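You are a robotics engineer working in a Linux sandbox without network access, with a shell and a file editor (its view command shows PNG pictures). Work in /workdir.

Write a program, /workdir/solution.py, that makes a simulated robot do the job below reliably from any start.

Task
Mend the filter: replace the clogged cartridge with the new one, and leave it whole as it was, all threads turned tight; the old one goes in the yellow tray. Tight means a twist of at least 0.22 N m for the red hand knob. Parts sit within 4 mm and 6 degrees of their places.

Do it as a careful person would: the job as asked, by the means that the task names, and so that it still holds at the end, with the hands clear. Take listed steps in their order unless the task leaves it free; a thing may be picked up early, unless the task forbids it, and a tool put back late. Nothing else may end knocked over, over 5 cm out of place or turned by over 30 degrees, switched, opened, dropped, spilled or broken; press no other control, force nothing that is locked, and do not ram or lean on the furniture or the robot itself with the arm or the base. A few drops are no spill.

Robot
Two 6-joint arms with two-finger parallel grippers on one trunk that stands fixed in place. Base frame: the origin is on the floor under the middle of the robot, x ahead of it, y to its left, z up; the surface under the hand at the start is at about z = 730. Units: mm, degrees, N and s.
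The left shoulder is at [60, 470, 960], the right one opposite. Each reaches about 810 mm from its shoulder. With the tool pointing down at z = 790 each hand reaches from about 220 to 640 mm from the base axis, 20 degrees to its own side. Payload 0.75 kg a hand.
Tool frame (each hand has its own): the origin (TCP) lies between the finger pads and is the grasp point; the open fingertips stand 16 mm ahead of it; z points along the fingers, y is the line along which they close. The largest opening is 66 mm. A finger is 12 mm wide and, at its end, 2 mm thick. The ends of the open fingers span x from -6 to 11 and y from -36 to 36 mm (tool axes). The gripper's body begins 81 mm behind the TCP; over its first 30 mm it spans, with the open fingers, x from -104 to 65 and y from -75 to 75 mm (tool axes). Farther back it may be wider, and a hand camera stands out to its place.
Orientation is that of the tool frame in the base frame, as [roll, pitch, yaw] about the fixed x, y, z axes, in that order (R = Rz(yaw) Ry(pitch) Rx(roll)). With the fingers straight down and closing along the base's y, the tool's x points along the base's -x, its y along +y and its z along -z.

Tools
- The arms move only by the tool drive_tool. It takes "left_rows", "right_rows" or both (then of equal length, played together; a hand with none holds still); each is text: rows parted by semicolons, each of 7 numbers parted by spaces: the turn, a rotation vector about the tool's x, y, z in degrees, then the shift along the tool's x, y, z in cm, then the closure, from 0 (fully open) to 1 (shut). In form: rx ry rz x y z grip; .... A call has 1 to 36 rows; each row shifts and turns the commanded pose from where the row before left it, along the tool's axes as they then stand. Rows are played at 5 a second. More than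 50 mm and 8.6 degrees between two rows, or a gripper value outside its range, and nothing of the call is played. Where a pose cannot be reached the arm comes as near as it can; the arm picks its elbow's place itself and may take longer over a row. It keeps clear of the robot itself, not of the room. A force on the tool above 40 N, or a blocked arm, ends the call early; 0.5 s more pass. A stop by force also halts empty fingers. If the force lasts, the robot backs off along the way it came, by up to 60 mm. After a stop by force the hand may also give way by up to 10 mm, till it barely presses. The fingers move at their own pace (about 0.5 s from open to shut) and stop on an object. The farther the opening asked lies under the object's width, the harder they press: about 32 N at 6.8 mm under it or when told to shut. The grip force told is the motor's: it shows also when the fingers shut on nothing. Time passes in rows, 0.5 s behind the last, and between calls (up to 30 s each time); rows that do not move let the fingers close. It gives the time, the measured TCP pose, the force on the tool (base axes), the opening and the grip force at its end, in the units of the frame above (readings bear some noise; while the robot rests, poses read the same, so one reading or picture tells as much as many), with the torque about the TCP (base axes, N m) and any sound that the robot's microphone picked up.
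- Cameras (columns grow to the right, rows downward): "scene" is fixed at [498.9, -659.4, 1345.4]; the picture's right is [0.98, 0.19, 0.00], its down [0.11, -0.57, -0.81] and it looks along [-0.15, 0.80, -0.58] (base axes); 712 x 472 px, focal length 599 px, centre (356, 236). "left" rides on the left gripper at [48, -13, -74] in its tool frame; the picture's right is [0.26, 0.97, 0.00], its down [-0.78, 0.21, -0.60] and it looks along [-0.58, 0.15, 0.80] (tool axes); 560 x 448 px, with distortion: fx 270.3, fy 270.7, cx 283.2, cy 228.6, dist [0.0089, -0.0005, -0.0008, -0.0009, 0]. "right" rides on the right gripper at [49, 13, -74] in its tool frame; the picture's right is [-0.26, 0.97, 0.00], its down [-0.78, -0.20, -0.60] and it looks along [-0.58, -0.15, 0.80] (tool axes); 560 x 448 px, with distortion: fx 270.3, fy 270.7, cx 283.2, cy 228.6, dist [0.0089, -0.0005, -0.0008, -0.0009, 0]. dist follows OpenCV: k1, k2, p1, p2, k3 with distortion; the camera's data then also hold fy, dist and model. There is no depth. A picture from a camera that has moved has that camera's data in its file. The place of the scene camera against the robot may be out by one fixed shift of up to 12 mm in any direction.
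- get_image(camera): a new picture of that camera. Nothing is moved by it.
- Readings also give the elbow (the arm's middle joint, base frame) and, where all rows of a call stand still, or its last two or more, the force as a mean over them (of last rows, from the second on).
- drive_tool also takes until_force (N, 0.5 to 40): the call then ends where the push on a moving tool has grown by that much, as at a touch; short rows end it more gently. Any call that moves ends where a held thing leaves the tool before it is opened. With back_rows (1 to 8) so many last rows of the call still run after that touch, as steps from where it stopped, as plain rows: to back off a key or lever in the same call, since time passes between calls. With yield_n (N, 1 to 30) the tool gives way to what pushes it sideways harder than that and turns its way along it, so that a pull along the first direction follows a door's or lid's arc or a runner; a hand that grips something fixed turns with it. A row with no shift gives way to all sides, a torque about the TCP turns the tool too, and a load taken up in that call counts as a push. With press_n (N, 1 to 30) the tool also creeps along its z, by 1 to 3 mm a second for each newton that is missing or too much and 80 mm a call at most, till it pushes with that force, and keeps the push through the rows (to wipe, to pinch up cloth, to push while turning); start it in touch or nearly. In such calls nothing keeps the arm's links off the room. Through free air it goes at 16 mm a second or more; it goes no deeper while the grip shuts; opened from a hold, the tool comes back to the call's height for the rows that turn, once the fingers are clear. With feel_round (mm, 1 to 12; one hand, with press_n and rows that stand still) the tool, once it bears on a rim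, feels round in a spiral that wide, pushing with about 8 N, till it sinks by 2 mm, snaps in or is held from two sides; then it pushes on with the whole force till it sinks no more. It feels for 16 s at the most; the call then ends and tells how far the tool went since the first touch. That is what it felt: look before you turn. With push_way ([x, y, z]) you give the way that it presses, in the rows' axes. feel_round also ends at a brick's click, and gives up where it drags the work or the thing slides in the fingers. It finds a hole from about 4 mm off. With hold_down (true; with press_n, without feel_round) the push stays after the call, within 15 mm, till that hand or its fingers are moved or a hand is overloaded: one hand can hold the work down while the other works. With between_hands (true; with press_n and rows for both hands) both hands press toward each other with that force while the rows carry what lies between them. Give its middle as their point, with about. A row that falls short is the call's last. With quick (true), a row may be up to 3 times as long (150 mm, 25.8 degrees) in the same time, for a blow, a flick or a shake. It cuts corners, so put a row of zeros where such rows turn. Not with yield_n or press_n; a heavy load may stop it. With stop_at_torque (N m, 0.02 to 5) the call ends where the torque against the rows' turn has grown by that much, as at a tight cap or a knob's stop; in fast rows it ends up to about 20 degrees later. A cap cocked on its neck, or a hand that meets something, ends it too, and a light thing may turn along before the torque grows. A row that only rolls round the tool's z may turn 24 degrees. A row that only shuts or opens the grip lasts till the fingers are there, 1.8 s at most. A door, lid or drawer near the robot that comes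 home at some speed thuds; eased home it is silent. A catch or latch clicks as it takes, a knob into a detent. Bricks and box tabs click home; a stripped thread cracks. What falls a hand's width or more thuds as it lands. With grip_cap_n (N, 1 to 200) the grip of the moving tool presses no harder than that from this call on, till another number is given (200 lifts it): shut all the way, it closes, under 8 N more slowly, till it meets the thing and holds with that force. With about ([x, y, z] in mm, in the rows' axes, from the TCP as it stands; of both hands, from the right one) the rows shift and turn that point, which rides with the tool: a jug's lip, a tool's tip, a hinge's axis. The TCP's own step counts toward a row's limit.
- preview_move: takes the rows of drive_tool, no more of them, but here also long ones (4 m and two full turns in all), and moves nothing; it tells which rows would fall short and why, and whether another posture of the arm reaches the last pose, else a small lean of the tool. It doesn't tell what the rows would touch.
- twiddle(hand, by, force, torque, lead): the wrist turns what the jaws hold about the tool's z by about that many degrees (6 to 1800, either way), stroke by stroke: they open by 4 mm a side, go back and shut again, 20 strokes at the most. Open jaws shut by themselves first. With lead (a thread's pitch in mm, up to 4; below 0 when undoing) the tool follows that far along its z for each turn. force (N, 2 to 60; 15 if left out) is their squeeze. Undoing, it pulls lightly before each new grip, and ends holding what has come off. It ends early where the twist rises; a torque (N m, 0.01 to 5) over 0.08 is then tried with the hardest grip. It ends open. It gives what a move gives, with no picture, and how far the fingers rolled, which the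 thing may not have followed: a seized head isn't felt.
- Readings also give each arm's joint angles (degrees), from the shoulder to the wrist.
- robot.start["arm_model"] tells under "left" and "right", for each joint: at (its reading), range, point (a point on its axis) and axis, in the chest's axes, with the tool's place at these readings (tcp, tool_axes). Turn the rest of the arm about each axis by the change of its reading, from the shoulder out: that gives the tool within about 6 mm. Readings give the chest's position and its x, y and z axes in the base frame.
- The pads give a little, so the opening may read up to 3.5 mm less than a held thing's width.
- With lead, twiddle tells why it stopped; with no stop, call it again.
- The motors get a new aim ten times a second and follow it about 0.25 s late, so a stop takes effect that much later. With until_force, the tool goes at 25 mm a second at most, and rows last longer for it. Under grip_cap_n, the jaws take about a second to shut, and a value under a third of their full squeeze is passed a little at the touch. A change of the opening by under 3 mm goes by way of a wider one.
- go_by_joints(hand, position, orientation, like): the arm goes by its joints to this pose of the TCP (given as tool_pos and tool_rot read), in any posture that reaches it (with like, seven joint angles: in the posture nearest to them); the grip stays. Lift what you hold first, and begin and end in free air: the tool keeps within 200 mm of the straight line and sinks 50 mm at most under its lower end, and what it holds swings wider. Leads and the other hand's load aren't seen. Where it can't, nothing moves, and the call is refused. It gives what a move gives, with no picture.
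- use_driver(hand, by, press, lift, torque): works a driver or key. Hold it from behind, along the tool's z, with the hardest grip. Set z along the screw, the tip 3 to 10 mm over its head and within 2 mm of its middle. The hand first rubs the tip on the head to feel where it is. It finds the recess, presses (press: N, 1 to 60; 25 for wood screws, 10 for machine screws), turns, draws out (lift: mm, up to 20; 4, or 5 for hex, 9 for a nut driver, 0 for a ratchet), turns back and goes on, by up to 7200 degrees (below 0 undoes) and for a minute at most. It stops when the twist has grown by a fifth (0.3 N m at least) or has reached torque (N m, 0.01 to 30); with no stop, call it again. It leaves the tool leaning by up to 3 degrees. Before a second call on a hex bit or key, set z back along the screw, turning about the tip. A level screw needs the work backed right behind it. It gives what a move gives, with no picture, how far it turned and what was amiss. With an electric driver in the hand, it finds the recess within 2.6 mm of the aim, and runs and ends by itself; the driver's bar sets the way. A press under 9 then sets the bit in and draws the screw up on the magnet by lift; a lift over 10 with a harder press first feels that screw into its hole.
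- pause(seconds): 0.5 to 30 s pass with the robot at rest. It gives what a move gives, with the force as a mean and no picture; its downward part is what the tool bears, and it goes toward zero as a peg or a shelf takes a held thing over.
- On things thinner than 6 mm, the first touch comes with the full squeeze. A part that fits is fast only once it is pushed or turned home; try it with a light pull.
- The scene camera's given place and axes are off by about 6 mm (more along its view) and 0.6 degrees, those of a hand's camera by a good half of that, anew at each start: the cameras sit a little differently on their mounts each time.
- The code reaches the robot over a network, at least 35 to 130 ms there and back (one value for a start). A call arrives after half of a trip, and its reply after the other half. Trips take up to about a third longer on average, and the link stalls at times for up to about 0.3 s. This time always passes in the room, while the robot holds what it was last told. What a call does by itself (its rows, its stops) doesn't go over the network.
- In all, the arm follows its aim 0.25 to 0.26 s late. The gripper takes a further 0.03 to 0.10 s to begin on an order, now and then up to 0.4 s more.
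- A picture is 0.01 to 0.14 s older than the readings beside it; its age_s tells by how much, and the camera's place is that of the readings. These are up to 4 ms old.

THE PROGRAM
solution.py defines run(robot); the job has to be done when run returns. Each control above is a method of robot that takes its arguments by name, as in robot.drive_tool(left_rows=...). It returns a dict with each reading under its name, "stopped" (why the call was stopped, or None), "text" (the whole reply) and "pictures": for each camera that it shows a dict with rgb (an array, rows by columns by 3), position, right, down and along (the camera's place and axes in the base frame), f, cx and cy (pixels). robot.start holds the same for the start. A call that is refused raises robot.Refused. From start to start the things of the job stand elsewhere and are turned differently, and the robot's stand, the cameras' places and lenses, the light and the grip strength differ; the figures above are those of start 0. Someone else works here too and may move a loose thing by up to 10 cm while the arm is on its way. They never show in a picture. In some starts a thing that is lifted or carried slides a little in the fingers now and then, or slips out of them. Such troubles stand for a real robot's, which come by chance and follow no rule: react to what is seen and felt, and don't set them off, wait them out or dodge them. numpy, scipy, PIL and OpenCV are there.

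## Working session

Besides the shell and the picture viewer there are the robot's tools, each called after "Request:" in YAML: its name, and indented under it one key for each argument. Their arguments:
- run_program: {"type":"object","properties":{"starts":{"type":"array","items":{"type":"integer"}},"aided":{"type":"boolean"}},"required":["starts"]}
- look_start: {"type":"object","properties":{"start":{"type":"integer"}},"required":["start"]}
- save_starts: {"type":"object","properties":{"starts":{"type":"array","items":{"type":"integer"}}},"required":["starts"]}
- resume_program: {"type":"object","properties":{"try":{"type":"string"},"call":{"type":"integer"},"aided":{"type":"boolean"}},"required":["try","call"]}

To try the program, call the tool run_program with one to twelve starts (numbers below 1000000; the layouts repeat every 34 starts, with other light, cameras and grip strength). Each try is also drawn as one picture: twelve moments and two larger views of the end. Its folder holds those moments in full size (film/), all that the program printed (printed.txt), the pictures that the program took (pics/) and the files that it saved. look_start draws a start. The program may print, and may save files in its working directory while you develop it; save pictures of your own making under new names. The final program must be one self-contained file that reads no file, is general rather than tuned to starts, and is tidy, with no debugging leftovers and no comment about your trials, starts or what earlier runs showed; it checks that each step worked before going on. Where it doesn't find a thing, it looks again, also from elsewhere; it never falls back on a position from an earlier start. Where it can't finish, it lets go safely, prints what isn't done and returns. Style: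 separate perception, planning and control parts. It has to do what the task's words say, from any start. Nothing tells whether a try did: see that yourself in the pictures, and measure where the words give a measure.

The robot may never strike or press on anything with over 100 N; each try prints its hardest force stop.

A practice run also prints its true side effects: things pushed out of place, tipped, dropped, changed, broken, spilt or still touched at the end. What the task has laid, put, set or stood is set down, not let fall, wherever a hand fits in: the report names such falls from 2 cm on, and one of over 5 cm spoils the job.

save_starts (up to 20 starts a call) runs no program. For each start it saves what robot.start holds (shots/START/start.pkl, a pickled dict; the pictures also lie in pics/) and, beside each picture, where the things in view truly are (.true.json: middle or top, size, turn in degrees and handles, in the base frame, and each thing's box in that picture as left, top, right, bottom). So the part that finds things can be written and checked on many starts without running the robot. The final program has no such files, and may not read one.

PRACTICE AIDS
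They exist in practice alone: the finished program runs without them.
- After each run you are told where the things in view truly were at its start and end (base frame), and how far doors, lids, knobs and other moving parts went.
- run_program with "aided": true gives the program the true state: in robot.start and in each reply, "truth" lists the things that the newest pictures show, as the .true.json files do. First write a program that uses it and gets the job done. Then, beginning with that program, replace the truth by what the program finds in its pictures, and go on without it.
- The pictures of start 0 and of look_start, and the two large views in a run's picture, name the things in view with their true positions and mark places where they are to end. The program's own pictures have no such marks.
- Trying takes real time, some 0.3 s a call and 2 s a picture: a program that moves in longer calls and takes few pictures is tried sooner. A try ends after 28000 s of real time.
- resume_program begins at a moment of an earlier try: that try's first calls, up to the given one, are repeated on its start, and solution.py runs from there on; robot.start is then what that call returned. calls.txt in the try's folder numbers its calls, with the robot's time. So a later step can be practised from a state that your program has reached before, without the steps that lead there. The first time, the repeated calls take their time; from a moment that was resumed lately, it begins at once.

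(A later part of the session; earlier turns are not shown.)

```bash
cd /workdir && cat src/c_models.py src/d_scene.py
```

```text
# ======================================================================================
# Perception: what the things look like
# ======================================================================================

BENCH_Z, BOARD_Z = 730.0, 742.0
BENCH_EDGE_X, WALL_X = -209.0, 225.3
BOARD = (-124.0, 104.0, 314.0)          # the green mat: near x, far x, half length
LABEL = (-121.5, -107.0, 75.0)          # the white label, likewise
PLATE = (55.0, 60.0, 10.0)              # the pot's foot plate: half widths, height
FULL_OPENING = 66.0

Drum = namedtuple("Drum", "radius low high colour dent", defaults=(0.0,))     # dent: between five lobes


def drum_outline(drum, count=60):
    """Points round a drum at height 0, and the tangents there."""
    angle = np.linspace(0, 2 * np.pi, count, endpoint=False)
    radius = drum.radius - drum.dent * (1 - np.cos(5 * angle)) / 2
    points = radius[:, None] * np.column_stack([np.cos(angle), np.sin(angle), 0 * angle])
    return points, unit(np.roll(points, -1, 0) - np.roll(points, 1, 0))


def drum_edges(drum, eye, count=60):
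    """A drum's outline as seen from the eye."""
    points, tangents = drum_outline(drum, count)
    outward = np.cross(tangents, EZ)
    side_shows = ((eye - points) * outward).sum(1) > 0
    edges = Edges()
    for z, up in ((drum.high, 1), (drum.low, -1)):
        face_shows = up * (eye[2] - z) > 0
        rim = Edges(points + z * EZ, tangents, -outward if face_shows else -up * EZ, drum.colour, None)
        edges += rim[side_shows != face_shows]
    if not drum.dent and drum.high - drum.low > 8 and norm(eye[:2]) > drum.radius:
        for side in (-1, 1):
            out = level(bearing(eye) + side * np.degrees(np.arccos(drum.radius / norm(eye[:2]))))
            foot = drum.radius * out
            edges += line_edge(foot + (drum.low + 1) * EZ, foot + (drum.high - 1) * EZ, -out, drum.colour, None, 6)
    return edges


def stack_edges(drums, eye):
    """The outlines of a stack of drums, without what the drums hide of each other."""
    edges = Edges()
    for drum in drums:
        if drum.colour:
            own = drum_edges(drum, eye)
            for other in drums:
                if other is not drum:
                    own = own[~behind_cylinder(own.points, eye, other.low * EZ, other.radius, other.high - other.low)]
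            edges += own
    return edges


def board_edges(eye):
    """The edges of the fixed things: the mat, its label and the foot of the wall."""
    near, far, end = BOARD
    z = BOARD_Z
    edges = line_edge((far, -end, z), (far, end, z), -EX, "board", "wood", 90)
    edges += line_edge((WALL_X, -450, BENCH_Z), (WALL_X, 450, BENCH_Z), -EX, "wood", "wall", 70)
    edges += line_edge((BENCH_EDGE_X, -400, BENCH_Z), (BENCH_EDGE_X, 400, BENCH_Z), EX, "wood", None, 60)
    for x, inward in zip(LABEL[:2], (EX, -EX)):
        edges += line_edge((x, -LABEL[2], z), (x, LABEL[2], z), inward, "label", "board", 25)
    for side in (-1, 1):
        edges += line_edge((near, side * 85, z), (near, side * end, z), EX, "board", "wood", 35)
        edges += line_edge((near, side * end, z), (far, side * end, z), -side * EY, "board", "wood", 40)
        y = side * LABEL[2]
        edges += line_edge((LABEL[0] + 2, y, z), (LABEL[1] - 2, y, z), -side * EY, "label", "board", 6)
    return edges[~behind_cylinder(edges.points, eye, vec(0, 0, 750), 51, 108)]


def pot_edges(eye):
    """The edges of the pot's foot plate, in the pot's frame."""
    edges = Edges()
    for side in (-1, 1):
        for out, across, reach, half in ((side * EX, EY, *PLATE[:2]), (side * EY, EX, *PLATE[1::-1])):
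            middle = out * reach + EZ * (2 if eye @ out > reach else PLATE[2])
            edges += line_edge(middle - (half - 4) * across, middle + (half - 4) * across, -out, "pot", "board", 26)
    return edges[~behind_cylinder(edges.points, eye, 8 * EZ, 51, 108)]


def finger_corners(side, opening, back):
    """Where a finger's two long outline edges are, this far back from its tip, in the tool frame."""
    y, z = opening / 2, 14.95 - back
    return (vec(-0.74 - 0.350 * back, side * (y - 0.08 + 0.095 * back), z),
            vec(8.83 + 0.211 * back, side * (y + 2.47 + 0.402 * back), z))


def finger_edges(eye):
    """The outline of the open fingers in the hand's camera."""
    edges = Edges()
    for side in (-1, 1):
        far, near = zip(*(finger_corners(side, FULL_OPENING, back) for back in (3, 30, 50)))
        edges += line_edge((0.3, side * 33, 14.95), (7.8, side * 33, 14.95), -EZ, "black", None, 10)
        edges += line_edge(far[0], far[2], EX, "black", None, 22)
        edges += line_edge(near[0], near[1], -EX, "black", None, 20)
    return edges


# ======================================================================================
# Perception: where the things are
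# ======================================================================================

STUD_TOP, NIPPLE_Z = 142.0, 33.0        # above the pot's foot
POT_BODY = (50.0, 63.0)                 # radius, height
NIPPLE_END = 69.0                       # from the pot's axis, along y
TRAY = (85.0, 60.0, 30.0)               # half widths, height
TRAY_Y, TRAY_FLOOR = 245.0, 746.0


class Trouble(Exception):
    """A step did not work."""


class Part:
    """A round part. Its frame has the origin in the middle of its foot and z along its axis.

    bulk: cylinders on its foot that hold it, each as radius and height, the widest first.
    seat: the foot's height above the pot's foot when it is fitted. bore: the height at which
    it meets the stud's tip. grip: the height of the grasp point. lean: how the fingers lean on
    it. rests: the ways in which it can lie, each as its tilt and the height of its origin.
    """

    def __init__(self, name, drums, bulk, seat=0, bore=0, grip=0, lean=0, rests=(), reversible=False):
        self.name, self.drums, self.rests, self.reversible = name, drums, rests, reversible
        self.seat, self.bore, self.grip, self.lean = seat, bore, grip, lean
        self.bulk, self.radius, self.height = bulk, bulk[0][0], bulk[-1][1]
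        self.head = drums[-1]
        self.step = 36 if self.head.dent else 0         # the turn from one even grasp on its lobes to the next
        self.pose = None
        self.fitted = False

    def edges(self, eye):
        return stack_edges(self.drums, eye)

    def hull(self):
        return np.vstack([drum_outline(drum, 20)[0] + z * EZ for drum in self.drums for z in (drum.low, drum.high)])

    @property
    def upright(self):
        return angle_between(self.pose.axis, EZ) < 15

    @property
    def middle(self):
        return self.pose(self.height / 2 * EZ)


def make_cartridge(name):
    drums = [Drum(26.8, 0.4, 4, "cap"), Drum(25, 4, 81, None), Drum(26.8, 81, 84.6, "cap")]
    return Part(name, drums, [(27, 85)], seat=20, grip=71, lean=-12, rests=[(0, 0), (90, 26.5)], reversible=True)


def make_hood():
    drums = [Drum(19.7, 57.5, 76.7, "neck")]
    return Part("hood", drums, [(49, 40), (40, 52), (30, 57), (20, 77)], seat=54, bore=57, grip=76, lean=-12, rests=[(0, 0), (90, 48)])


def make_knob():
    drums = [Drum(8, 0.3, 9, "brass"), Drum(19.8, 10.1, 21.3, "knob", 3.07)]
    return Part("knob", drums, [(20, 24)], seat=131, grip=20, rests=[(0, 0), (45, 5.7), (90, 16.5), (180, 24)])


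def likeness(tones, colour, tolerance=0.2):
    return np.exp(-0.5 * (norm(tones - TONES[colour]) / tolerance) ** 2)


def on_board(points, margin=0.0):
    x, y = points[..., 0], points[..., 1]
    return (x > BOARD[0] + margin) & (x < BOARD[1] - margin) & (abs(y) < BOARD[2] - margin)


def in_tray(points, tray, margin=0.0):
    return (abs(tray.inverse()(points)[..., :2]) < np.array(TRAY[:2]) - margin).all(-1)


def locate_kit(pictures):
    """The kit's origin in the base frame, roughly: where the colours of mat, bench and tray fit best."""
    names = ("board", "wood", "tray", "wall")
    points = np.column_stack([grid((200, 25), (400, 25)), np.full(17 * 33, BOARD_Z)])
    points = points[(norm(points[:, :2]) > 100) & (points[:, 0] > -180)]
    expected = np.where(in_tray(points, Pose(TRAY_Y * EY)), 2, np.where(on_board(points), 0, 1))
    points = np.vstack([points, [(WALL_X, y, BENCH_Z + 40) for y in range(-400, 401, 25)]])
    expected = np.r_[expected, np.full(33, 3)]
    origins = np.column_stack([grid((200, 10), (350, 10)) + (450, 0), np.zeros(41 * 71)])
    total = np.zeros(len(origins))
    for picture in pictures:
        alike = np.array([likeness(picture.tones, name) for name in names])
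        kinds = np.where(alike.max(0) > 0.3, alike.argmax(0), -1)
        at = picture.project(origins[:, None] + points)
        shown = picture.shows(at)
        index = np.where(shown[..., None], at, 0).astype(int)
        kind = kinds[index[..., 1], index[..., 0]]
        total += (np.where(kind == expected, np.where(expected == 1, 0.5, 1), -1) * (kind >= 0) * shown).sum(1)
    return origins[total.argmax()]


class Scene:
    """What is known of the things on the bench, in the kit frame."""

    def __init__(self):
        self.pot = Pose(BOARD_Z * EZ)
        self.tray = Pose(vec(0, TRAY_Y, BOARD_Z))
        self.stand = None                   # the upper front edge of the robot's own base plate
        self.old, self.new = make_cartridge("old cartridge"), make_cartridge("new cartridge")
        self.hood, self.knob = make_hood(), make_knob()
        self.parts = [self.old, self.new, self.hood, self.knob]
        for part in (self.old, self.hood, self.knob):
            part.pose, part.fitted = self.on_stud(part.seat), True

    def on_stud(self, height):
        return Pose(self.pot.p + height * EZ)

    def move_pot(self, pose):
        for part in self.parts:
            if part.fitted:
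                part.pose = part.pose.shifted(pose.p - self.pot.p)
        self.pot = pose

    def floor(self, points):
        """The height of what a thing stands on there."""
        return np.where(in_tray(points, self.tray), TRAY_FLOOR, np.where(on_board(points), BOARD_Z, BENCH_Z))

    def track(self, picture, part, pose):
        """Looks for a resting part close to this pose; gives its pose and the Match."""
        upright = angle_between(pose.axis, EZ) < 15
        spins = range(-36, 36, 12) if part.head.dent else [0]
        if upright:
            pose = Pose(pose.p, turn_onto(pose.axis, EZ) @ pose.R)

        def model(eye):
            edges = part.edges(eye)
            return edges[~behind_cylinder(pose(edges.points), picture.camera.p, self.pot.p, *POT_BODY)]

        covariance = spread(0.2, 0.2, 10, 6, 6, 3 if part.fitted else 1) if upright else spread(6, 6, 10, 6, 6, 4)
        guesses = [pose.spun(spin).shifted((*step, 0)) for spin in spins for step in grid((6, 2), (6, 2))]
        estimate, match = fit_pose(picture, model, picture.camera.inverse().__matmul__, covariance, guesses, 8, 3)
        return estimate.pose, match

    def blob_poses(self, picture, part):
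        """Poses in which the part could rest so that its head shows as one of the picture's coloured patches."""
        mask = ((likeness(picture.tones, part.head.colour, 0.24) > 0.5) & (picture.covered == 0)).astype(np.uint8)
        for other in self.parts:
            if other is not part and other.pose is not None and other.head.colour == part.head.colour:
                cv2.fillConvexPoly(mask, picture.hull((picture.camera.inverse() @ other.pose)(other.hull())), 0)
        mask = cv2.morphologyEx(mask, cv2.MORPH_OPEN, np.ones((3, 3), np.uint8))
        _, _, stats, centres = cv2.connectedComponentsWithStats(mask)
        largest = [k for k in np.argsort(-stats[:, 4])[:7] if k and stats[k, 4] > 50]
        head = (part.head.low + part.head.high) / 2 * EZ
        to_camera = picture.camera.inverse()
        for centre, (tilt, height) in ((centres[k], rest) for k in largest for rest in part.rests):
            groups = []
            for heading in range(0, 360, 15) if tilt % 180 else [0]:
                R = turn(heading * EZ) @ turn(tilt * EY)
                rise = height + (R @ head)[2]
                floor = self.floor(picture.on_level([centre], BOARD_Z + rise)[0])
                spot = picture.on_level([centre], floor + rise)[0]
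                if BENCH_EDGE_X < spot[0] < WALL_X and abs(spot[1]) < 480 and norm(spot[:2] - self.pot.p[:2]) > 50:
                    groups.append([Pose(spot - R @ head + (*step, 0), R) for step in grid((12, 4), (12, 4))])
            rates = [rate_guesses(picture, part.edges, [to_camera @ pose for pose in group], 3) for group in groups]
            for k in np.argsort([-rate.max() for rate in rates])[:2]:
                yield groups[k][rates[k].argmax()]

    def find(self, picture, part):
        """Looks for a part where it was, then anywhere in the picture; notes its pose and tells whether it was found."""
        def credible(match):
            return match.count >= 22 and match.share > 0.6

        if part.pose is not None:
            pose, match = self.track(picture, part, part.pose)
            if credible(match):
                part.pose = pose
            if credible(match) or part.fitted:
                return credible(match)
        others = [other.middle for other in self.parts if other is not part and other.pose is not None]
        found = [self.track(picture, part, guess) for guess in self.blob_poses(picture, part)]
        found = [(match.count * match.share, pose) for pose, match in found if credible(match) and match.count >= 30
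                 and all(norm(pose(part.height / 2 * EZ) - other) > 35 for other in others)]
        if found:
            part.pose = max(found, key=lambda entry: entry[0])[1]
        return bool(found)

    def find_tray(self, picture):
        """Lays the tray's outline over the yellow in the picture; tells whether enough of it shows."""
        cell = 6
        spots = np.column_stack([grid((240, cell), (300, cell)) + (0, 200), np.full(81 * 101, BOARD_Z + TRAY[2] / 2)])
        seen = picture.camera.inverse()(spots).reshape(81, 101, 3)
        at = picture.pixels(seen)
        yellow = likeness(sample(picture.tones, at), "tray", 0.3) > 0.4
        votes = (np.where(yellow, 1, -1) * picture.shows(at) * (seen[..., 2] > 15)).astype(np.float32).ravel()
        present = votes[in_tray(spots, self.tray)].sum()
        best = present + 0.15 * abs(present), self.tray
        window = np.column_stack([grid((108, cell), (108, cell)), np.zeros(37 * 37)])
        for yaw in range(-90, 90, 6):
            outline = in_tray(window, Pose().spun(yaw)).reshape(37, 37).astype(np.float32)
            score = cv2.filter2D(votes.reshape(81, 101), -1, outline, borderType=cv2.BORDER_CONSTANT).ravel()
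            if score.max() > best[0]:
                best = score.max(), Pose((*spots[score.argmax(), :2], BOARD_Z)).spun(yaw)
        shows = best[0] * cell ** 2 > 0.4 * 4 * TRAY[0] * TRAY[1]
        if shows:
            self.tray = best[1]
        return shows


class HandCamera:
    """A hand's camera: measures how it sits on the hand, where the hand is and how a part sits in the fingers."""

    def __init__(self, mount):
        self.told_mount = self.mount = mount
        self.finger_count = 0
        self.gain = np.ones(3)

    def prepare(self, data, opening):
        """The picture with its colours evened out and the fingers left out."""
        picture = Picture(data, self.gain)
        if opening > FULL_OPENING - 0.5 and self.finger_count < 100:
            guesses = [self.told_mount.shifted(step) for step in grid((8, 2), (6, 2), (8, 2))]
            estimate, match = fit_pose(picture, finger_edges, Pose.inverse, spread(.25, .25, .25, 5, 5, 5), guesses, 18, 5)
            if match.count > max(self.finger_count, 60):
                self.mount, self.finger_count = estimate.pose, match.count
        for side in (-1, 1):
            corners = [*finger_corners(side, opening, 0), *finger_corners(side, opening, 62), finger_corners(side, opening, 78)[0]]
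            picture.cover(self.mount.inverse()(corners))
        return picture

    def measure_hold(self, picture, part, hold):
        """The held part's pose in the tool frame, or None; leaves the part out of the picture."""
        pivot = Pose(part.grip * EZ)
        to_camera, grasp = self.mount.inverse(), hold @ pivot
        covariance = spread(1, 3, 10, 3, 1.5, 3)

        def place(pose):
            return to_camera @ pose @ pivot.inverse()

        spins = range(-36, 36, 12) if part.head.dent else [0]
        for guesses in ([grasp], [grasp.spun(spin).nudged(vec(0, tilt, 0, x, 0, z))
                                  for spin in spins for tilt, x, z in grid((20, 5), (8, 2), (12, 3))]):
            estimate, match = fit_pose(picture, part.edges, place, covariance, guesses, 12, 5)
            if match.count >= 20 and match.share > 0.6:
                picture.cover(place(estimate.pose)(part.hull()))
                return estimate.pose @ pivot.inverse()
        picture.cover(place(grasp)(part.hull()))
        return None

    def locate(self, picture, tool, pot):
        """Refines the estimates of the tool and the pot; gives them and the Matches of board and pot."""
        def to_camera(pose, *_):
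            return (pose @ self.mount).inverse()

        def all_edges(eye):
            return board_edges(eye) + pot_edges(pot.pose.inverse()(eye)).placed(pot.pose)

        doubt = np.sqrt(np.diag(tool.covariance)[:3].max() + np.diag(tool.covariance)[3:].max() / 25)
        if doubt > 0.8:
            axes, span = (tool.pose @ self.mount).R, min(3 * doubt, 12)
            guesses = [tool.pose.nudged(np.r_[axes @ step, 0, 0, 0]) for step in grid((span, 1), (span, 1), (min(span, 6), 2))]
            tool = Estimate(guesses[rate_guesses(picture, all_edges, [to_camera(g) for g in guesses]).argmax()], tool.covariance)
        views = [(board_edges, to_camera), (pot_edges, lambda hand, pose: to_camera(hand) @ pose)]
        return fit_poses(picture, [tool, pot], views, 18 if doubt > 3 else 12 if doubt > 0.8 else 8)

    def balance(self, picture):
        """Sets the colour gain by the green mat."""
        at = picture.project(np.column_stack([grid((90, 15), (300, 20)), np.full(13 * 31, BOARD_Z)]))
        at = at[picture.shows(at)][None]
        if at.size:
            colours = sample(picture.rgb, at)[0][likeness(sample(picture.tones, at)[0], "board") > 0.4]
            if len(colours) > 40:
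                self.gain = self.gain * (np.array(COLOURS["board"]) / np.median(colours, axis=0)) ** 0.7
```

```bash
cd /workdir && cat src/e_plan.py src/f_control.py
```

```text
# ======================================================================================
# Planning: grasps, free places and routes
# ======================================================================================

WRIST_LENGTH = 200.0                    # from the wrist's centre to the grasp point
EASY_REACH, FULL_REACH = 555.0, 598.0   # from the shoulder to the wrist's centre
EASY_ROLL, FULL_ROLL = 158.0, 171.0     # of the last joint, either way
OVER_STUD = STUD_TOP + 14               # a part's foot at this height is clear of the stud
UPSIDE_DOWN = np.diag([-1.0, 1.0, -1.0])

Plan = namedtuple("Plan", "cost pose hold")     # a tool pose, and the part's pose in the tool frame


def hand_points(opening):
    """Points on the outside of the hand, in the tool frame."""
    points = []
    for side in (-1, 1):
        for back in range(0, 91, 15):
            far, near = finger_corners(side, opening, back)
            points += [far, near, (far[0], near[1], far[2]), (near[0], far[1], far[2])]
    points += [(x, y, z) for x in np.linspace(-104, 65, 7) for y in np.linspace(-75, 75, 7) for z in (-81, -115)]
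    points += [(x, y, -62) for x in (35, 65) for y in (-30, 0, 30)]
    points += [50 * level(angle) - back * EZ for angle in range(0, 360, 45) for back in (150, 200, 245)]
    return np.array(points, float)


OPEN_HAND = hand_points(FULL_OPENING)


def outline_points(part):
    ring = np.array([level(angle) for angle in range(0, 360, 30)] + [np.zeros(3)])
    return np.vstack([radius * ring + z * EZ for radius, height in part.bulk for z in (0, height / 2, height)])


def clearance(scene, points, without=None):
    """The least distance from the points to the wall, the bench and the things on it."""
    nipples = scene.pot @ Pose((0, NIPPLE_END, NIPPLE_Z), turn(90 * EX))
    drums = [(scene.pot, 82, PLATE[2]), (scene.pot, *POT_BODY), (scene.pot, 5, STUD_TOP), (nipples, 9, 2 * NIPPLE_END)]
    drums += [(part.pose, *size) for part in scene.parts if part is not without and part.pose is not None for size in part.bulk]
    gaps = [WALL_X - points[..., 0], points[..., 2] - scene.floor(points) + 3, (points - scene.stand)[..., ::2].max(-1)]
    for pose, radius, height in drums:
        local = pose.inverse()(points)
        gaps.append(np.maximum(norm(local[..., :2]) - radius, abs(local[..., 2] - height / 2) - height / 2))
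    local = scene.tray.inverse()(points)
    gaps.append(np.maximum(abs((abs(local[..., :2]) - TRAY[:2]).max(-1) + 2) - 2, local[..., 2] - TRAY[2]))
    return float(np.min(gaps))


def hold_for(part, lean):
    """How an upright part sits in a tool that leans by this much toward where its camera faces."""
    return Pose(part.grip * EZ, turn(-lean * EY) @ UPSIDE_DOWN).inverse()


def hover_height(part, upright=True):
    """How far above its grasp the fingertips are well over a part."""
    return 30 + (part.height - part.grip if upright else part.radius)


def raised(pose, height):
    """The tool pose moved up in the plane between its fingers."""
    closing = pose.R[:, 1]
    return pose.shifted(height * unit(EZ - closing[2] * closing))


def aligned(pose, hold, place, step=0):
    """The tool pose, turned least from this one, at which a part with this hold is at the place.

    The part's spin about its axis is free, or free by multiples of `step`.
    """
    R = turn_onto(pose.R @ hold.axis, place.axis) @ pose.R
    if step:
        R = turn(place.axis * wrapped(rotvec(place.R @ (R @ hold.R).T) @ place.axis, step)) @ R
    return Pose(place.p - R @ hold.p, R)


def wrist_distance(arm, pose):
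    """How far the wrist's centre is from the shoulder, truly or as read, whichever is more."""
    return max(norm(p.p - WRIST_LENGTH * p.axis - arm.kinematics.shoulder) for p in (arm.kit @ pose, arm.as_read(pose)))


def cheapest(plans):
    return min(filter(None, plans), key=lambda plan: plan.cost, default=None)


def plan_reach(scene, arm, part, place, hold, rise, step=10):
    """The easiest tool pose with a part, held like this, at the place and `rise` above it; or None.

    The part may be spun about its axis by multiples of `step`.
    """
    rated = []
    for spin in range(0, 360, step):
        pose = place.spun(spin) @ hold.inverse()
        reach = max(wrist_distance(arm, pose), wrist_distance(arm, raised(pose, rise)))
        if reach < FULL_REACH and pose.axis[2] < -0.2:
            room = clearance(scene, pose(OPEN_HAND), part)
            if room > 6:
                rated.append(Plan(0.02 * reach + max(0, reach - EASY_REACH) + 3 * max(0, 25 - room), pose, hold))
    best = None
    for plan in sorted(rated, key=lambda entry: entry.cost):
        if best and plan.cost > best.cost:
            break
        q, miss = arm.solve(plan.pose)
        inside = (abs(q - arm.kinematics.limits.T) > 7).all() and abs(q[ROLL]) < EASY_ROLL
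        if miss < 1 and inside and q[WRIST] > 15 and abs(q[FOREARM]) < 100:
            extra = 0.004 * abs(q[ROLL] - arm.joints[ROLL]) + max(0, 35 - q[WRIST])
            best = cheapest([best, plan._replace(cost=plan.cost + extra)])
    return best


def plan_grasp(scene, arm, part):
    """The grasp on an upright part with which it can be fitted, or None."""
    if not part.upright:
        return None
    rise = max(hover_height(part), (OVER_STUD - part.seat) * part.fitted)
    return plan_reach(scene, arm, part, part.pose, hold_for(part, part.lean), rise, part.step or 10)


def plan_any_grasp(scene, arm, part):
    """A grasp with which a loose part can at least be stood upright elsewhere, or None."""
    plans = [plan_grasp(scene, arm, part)]
    if part.upright:
        options = [(part.pose, lean, part.step or 10, part.lean - lean) for lean in (-25, -40)]
    else:
        across = unit(np.cross(EZ, part.pose.axis))
        place = Pose(part.pose.p, np.column_stack([np.cross(across, part.pose.axis), across, part.pose.axis]))
        ends = [place, place @ Pose(part.height * EZ, UPSIDE_DOWN)][:1 + part.reversible]
        options = [(end, lean, 10, abs(abs(lean) - 40)) for end in ends for lean in (-70, -60, -50, -40, -30, 40, 50, 60)]
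    for place, lean, step, extra in options:
        plan = plan_reach(scene, arm, part, place, hold_for(part, lean), hover_height(part, part.upright), step)
        plans.append(plan and plan._replace(cost=plan.cost + extra))
    return cheapest(plans)


def free_spot(scene, part, users, spared=None):
    """The best free place for a part.

    users: the arms that have to reach it, each with its hold. spared: a place kept for the hood.
    """
    spots = np.column_stack([grid((110, 10), (300, 10)) - (10, 0), np.full(23 * 61, BOARD_Z)])
    spots = spots[on_board(spots, min(part.radius, 30) + 4)]
    strip_x = (BENCH_EDGE_X + 10 + BOARD[0]) / 2
    if part.radius < BOARD[0] - strip_x - 8:
        spots = np.vstack([spots, [(strip_x, y, BENCH_Z) for y in range(-300, 301, 10)]])
    room = [norm(np.maximum(abs(pose.inverse()(spots)[:, :2]) - half, 0))
            for pose, half in ((scene.pot, (PLATE[0], NIPPLE_END)), (scene.tray, TRAY[:2]))]
    for other in scene.parts:
        if other is not part and other.pose is not None and not other.fitted:
            room.append(norm(spots[:, :2] - other.middle[:2]) - (other.radius if other.upright else other.height / 1.7) - 10)
    if spared:
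        room.append(norm(spots - spared.p) - scene.hood.radius - 10)
    room = np.min(room, axis=0) - part.radius
    distance = np.array([norm((arm.kit(spots) - arm.kinematics.shoulder)[:, :2]) for arm, _ in users])
    cost = 2 * np.maximum(0, 30 - room) + 0.05 * norm(spots - scene.pot.p) + 60 * ~on_board(spots)
    cost += 0.5 * np.maximum(0, distance.max(0) - 540) + np.maximum(0, 330 - distance.min(0))
    best = None
    for k in [k for k in np.argsort(cost) if room[k] > 6 and distance[:, k].max() < 640][:150]:
        if best and cost[k] > best.cost - 11:
            break
        plans = [plan_reach(scene, arm, part, Pose(spots[k]), hold, hover_height(part), 20) for arm, hold in users]
        if all(plans):
            best = cheapest([best, Plan(cost[k] + max(plan.cost for plan in plans), Pose(spots[k]), None)])
    if best is None:
        raise Trouble(f"there is no free place for the {part.name}")
    return best.pose


def within_reach(arm, pose):
    """The pose, drawn in toward the shoulder as far as needed."""
    inward = unit((arm.kinematics.shoulder - arm.kit(pose.p)) * (1, 1, 0))
    for _ in range(3):
        pose = pose.shifted(inward * max(0, wrist_distance(arm, pose) - FULL_REACH + 4))
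    return pose


def route(scene, arm, goal):
    """Joint angles that lead to the goal, over everything in the way and no higher than needed."""
    points = hand_points(arm.width)
    if arm.part:
        points = np.vstack([points, arm.hold(outline_points(arm.part))])
    start, end = arm.pose, arm.solve(goal)[0]
    needed = min(20, *(clearance(scene, pose(points), arm.part) - 3 for pose in (start, goal)))
    best = None
    for height in [0, *np.arange(max(start.p[2], goal.p[2]), 1130, 20)]:
        corners = [arm.joints]
        for pose, seed in ((start, arm.joints), (goal, end)):
            if height > pose.p[2]:
                corners.append(arm.solve(within_reach(arm, pose.shifted((height - pose.p[2]) * EZ)), seed)[0])
        path = joint_path(arm, corners + [end])
        room = clearance(scene, np.array([arm.as_true(arm.kinematics.forward(q))(points) for q in path]), arm.part)
        if room >= needed:
            return path
        if best is None or room > best[0]:
            best = room, path
    if best[0] < min(needed, 5) - 3:
        raise Trouble("there is no free way for the arm")
    return best[1]


def eased(count):
    """The shares of a way that is gone in about `count` rows, slowly at both ends."""
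    pace = np.ones(count) if count < 2 else np.r_[0.4, np.ones(count - 1), 0.45, 0.2]
    return np.cumsum(pace) / pace.sum()


def joint_path(arm, corners, speed=36):
    path = []
    for a, b in zip(corners, corners[1:]):
        J = arm.kinematics.velocities((a + b) / 2)[1]
        count = int(max(norm(J[3:] @ (b - a)) / speed, norm(J[:3] @ (b - a)) / 7.5)) + 1
        path += [a + share * (b - a) for share in eased(count)]
    return path


def straight_path(arm, goal, speed):
    """Joint angles along the straight line to a pose, `speed` mm a row."""
    start, path, q = arm.pose, [], arm.joints
    twist = start.twist_to(goal)
    for share in eased(int(max(norm(twist[3:]) / speed, norm(twist[:3]) / 6)) + 1):
        q = arm.solve(start.nudged(twist * share), q)[0]
        path.append(q)
    return path


def with_roll(arm, pose, roll, step):
    """The tool pose spun by a multiple of `step` so that the last joint comes close to `roll`, but not past it."""
    side = np.sign(roll)
    return pose.spun(-side * step * ((roll - arm.solve(pose)[0][ROLL]) * side // step))


# ======================================================================================
# Control: one arm
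# ======================================================================================

JOINT_SAG = vec(0, -0.9, 0.2, 0, -0.2, 0)             # how far a joint at rest trails its aim
JOINT_SLACK = vec(0.1, 1.05, 0.36, 0.1, 0.17, 0.15)   # how much farther when it has to move
GRIP_FORCE = 32


class Slipped(Trouble):
    """The held part has left the fingers."""


class Arm:
    """Moves one hand to poses in the kit frame.

    The motors' readings are off by a slowly changing turn and shift, which each picture of
    the hand's camera measures anew. Sag and friction are learnt and made up joint by joint.
    """

    def __init__(self, robot, side, scene):
        self.robot, self.side, self.scene = robot, side, scene
        self.kinematics = Kinematics(robot.start, side)
        self.kit = Pose()
        self.error, self.error_covariance = np.zeros(6), spread(3, 3, 3, 15, 15, 5)
        self.sag, self.slack = JOINT_SAG.copy(), JOINT_SLACK.copy()
        self.closure = 0.0
        self.part = self.hold = None
        self._take(robot.start)
        self.aim = self.looked_from = self.joints
        self.camera = HandCamera(self.read.inverse() @ Picture(robot.start["pictures"][side]).told)

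    def _take(self, reply):
        def reading(name):
            return np.array(reply[f"{self.side}_{name}"], float)

        self.read = Pose(reading("tool_pos"), Rotation.from_euler("xyz", reading("tool_rot"), degrees=True).as_matrix())
        self.joints, _ = self.kinematics.inverse(self.read, reading("joint angles")[self.kinematics.joints])
        self.width, self.force, self.torque = float(reading("width")), reading("force"), reading("torque")

    def as_true(self, read):
        return (self.kit.inverse() @ read).nudged(self.error)

    def as_read(self, pose):
        return self.kit @ pose.nudged(-self.error)

    @property
    def pose(self):
        """The tool's true pose in the kit frame."""
        return self.as_true(self.read)

    @property
    def held_pose(self):
        return self.pose @ self.hold

    def solve(self, pose, seed=None):
        """The joint angles for a pose and their miss; given a seed, the last joint stays on its side."""
        q, miss = self.kinematics.inverse(self.as_read(pose), self.joints if seed is None else seed)
        if seed is not None:
            q[ROLL] = seed[ROLL] + wrapped(q[ROLL] - seed[ROLL])
        q[ROLL] = np.clip(q[ROLL], -FULL_ROLL, FULL_ROLL)
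        return q, miss

    def _play(self, steps, **options):
        """Plays rows, each a turn and a shift in mm along the tool's axes; tells whether they all ran."""
        for first in range(0, len(steps), 36):
            rows = "; ".join(" ".join(f"{value:.4f}" for value in (*step[:3], *(step[3:] / 10), self.closure))
                             for step in steps[first:first + 36])
            reply = self.robot.drive_tool(**{f"{self.side}_rows": rows}, **options)
            self._take(reply)
            if reply["stopped"]:
                self.aim = self.joints
            elif "out of reach" in reply["text"]:
                self.aim = self.joints + self.sag
            if self.part and self.width < 2 * self.part.head.radius - 12:
                part, self.part = self.part, None
                part.pose = self.pose @ self.hold
                raise Slipped(f"the {part.name} slipped out of the fingers")
            if reply["stopped"]:
                return False
        return True

    def _steps(self, aims):
        """The rows that lead through the joint aims."""
        steps = []
        for aim in aims:
            a, b = self.kinematics.forward(self.aim), self.kinematics.forward(aim)
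            twist = a.twist_to(b)
            count = int(max(norm(twist[3:]) / 48, norm(twist[:3]) / 8.4)) + 1
            poses = [a.nudged(twist * k / count) for k in range(count + 1)]
            steps += [np.r_[rotvec(c.R.T @ d.R), c.R.T @ (d.p - c.p)] for c, d in zip(poses, poses[1:])]
            self.aim = aim
        return steps

    def follow(self, path, free=True, **options):
        """Drives through a list of joint angles. A free move ends with the joints eased off."""
        start, reached, way, aims = self.joints, self.joints, np.zeros(6), []
        for q in path:
            moves = abs(q - reached) > 0.04
            way, reached = np.where(moves, np.sign(q - reached), way), np.where(moves, q, reached)
            aims.append(np.where(way != 0, reached + self.sag + way * self.slack, self.aim))
        aims += [aims[-1]] * 2 + [aims[-1] - way * self.slack] * free
        done = self._play(self._steps(aims), **options)
        if done and free:
            miss, far = (self.joints - reached) * abs(way), abs(reached - start) > 3
            self.sag = self.sag - np.where(far, 0.7, 0.45) * miss
            change = -np.where(far, 0.1, 0.2) * way * np.clip(miss, -0.6, 0.6)
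            self.slack = np.clip(self.slack + change, 0.3 * JOINT_SLACK, 2.5 * JOINT_SLACK)
        return done

    def ease_off(self):
        """Ends any push or pull."""
        self._play(self._steps([self.joints + self.sag]))

    def travel(self, goal):
        if not self.follow(route(self.scene, self, goal)):
            raise Trouble("the arm was stopped on its way")

    def move(self, goal, speed=20, **options):
        return self.follow(straight_path(self, goal, speed), **options)

    def settle(self, goal, point=(0, 0, 0), across=0.8, height=2.5):
        """Closes in on a nearby pose; the last millimetres of a point of the tool are left to the wrist."""
        for _ in range(6):
            off, q = goal(point) - self.pose(point), self.joints.copy()
            if norm(off[:2]) > 3 or abs(off[2]) > height or norm(self.pose.twist_to(goal)[:3]) > 1.2:
                q = self.solve(goal, q)[0]
            elif norm(off[:2]) > across:
                q[FOREARM:ROLL] += np.linalg.solve(self.kinematics.velocities(q, point)[1][3:5, FOREARM:ROLL], off[:2])
            else:
                break
            self.follow([q])

    def lifted(self, height, q=None):
        """The joint angles with the hand lifted by the shoulder alone, which keeps its aim best."""
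        q = (self.joints if q is None else q).copy()
        q[SHOULDER] += height / self.kinematics.velocities(q)[1][5, SHOULDER]
        return q

    def above(self, goal, height):
        return self.as_true(self.kinematics.forward(self.lifted(height, self.solve(goal, self.joints)[0])))

    def lift(self, height, **options):
        count = int(abs(height) / 4) + 1
        return self.follow([self.lifted(height * (k + 1) / count) for k in range(count)], **options)

    def roll_to(self, angle, speed=23, **options):
        """Turns the last joint alone, `speed` degrees a row."""
        way = angle - self.aim[ROLL]
        count = int(abs(way) / speed) + 1
        sense = self.kinematics.axes[ROLL] @ self.kinematics.tool.axis
        self.aim = np.r_[self.aim[:ROLL], angle]
        return self._play([vec(0, 0, np.sign(sense) * way / count, 0, 0, 0)] * count + [np.zeros(6)], **options)

    def open(self, width=FULL_OPENING):
        if self.part:
            self.part.pose = self.held_pose
        self.part, self.closure = None, 1 - width / FULL_OPENING
        if abs(self.width - width) > 1:
            self._play([np.zeros(6)] * 2)

    def grip(self, part):
        """Shuts the fingers on a part that lies between them; tells whether they met it."""
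        self.closure = 1.0
        self._play([np.zeros(6)] * 3, grip_cap_n=GRIP_FORCE)
        if abs(self.width + 1 + part.head.dent - 2 * part.head.radius) > 5:
            return False
        self.part, self.hold = part, self.pose.inverse() @ part.pose
        grasp = self.hold(part.grip * EZ)
        upright = turn_onto(self.hold.axis, unit(self.hold.axis * (1, 0, 1))) @ self.hold.R
        self.hold = Pose(grasp * (1, 0, 1), upright) @ Pose(-part.grip * EZ)
        return True

    def look(self, data=None):
        """Takes a picture, and corrects by it the poses of the hand, the pot and the held part."""
        picture = self.camera.prepare(data or self.robot.get_image(camera=self.side)["pictures"][self.side], self.width)
        if self.part:
            self.hold = self.camera.measure_hold(picture, self.part, self.hold) or self.hold
        drift = norm((self.joints - self.looked_from)[:ROLL]) / 20 + abs(self.joints - self.looked_from)[ROLL] / 400
        covariance = self.error_covariance + spread(*[0.06 + 0.4 * drift] * 3, *[0.2 + 1.2 * drift] * 3)
        pot = Estimate(self.scene.pot, spread(0.01, 0.01, 1.5, 0.8, 0.8, 0.01))
        (tool, pot), (board, plate) = self.camera.locate(picture, Estimate(self.pose, covariance), pot)
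        picture.located = board.count + plate.count >= 28 and board.share > 0.35
        picture.board, picture.plate = board, plate
        if picture.located:
            self.error = (self.kit.inverse() @ self.read).twist_to(tool.pose)
            self.error_covariance, self.looked_from = tool.covariance, self.joints
            if plate.count >= 12:
                self.scene.move_pot(pot.pose)
        picture.camera = self.pose @ self.camera.mount
        if picture.located:
            self.camera.balance(picture)
        return picture
```

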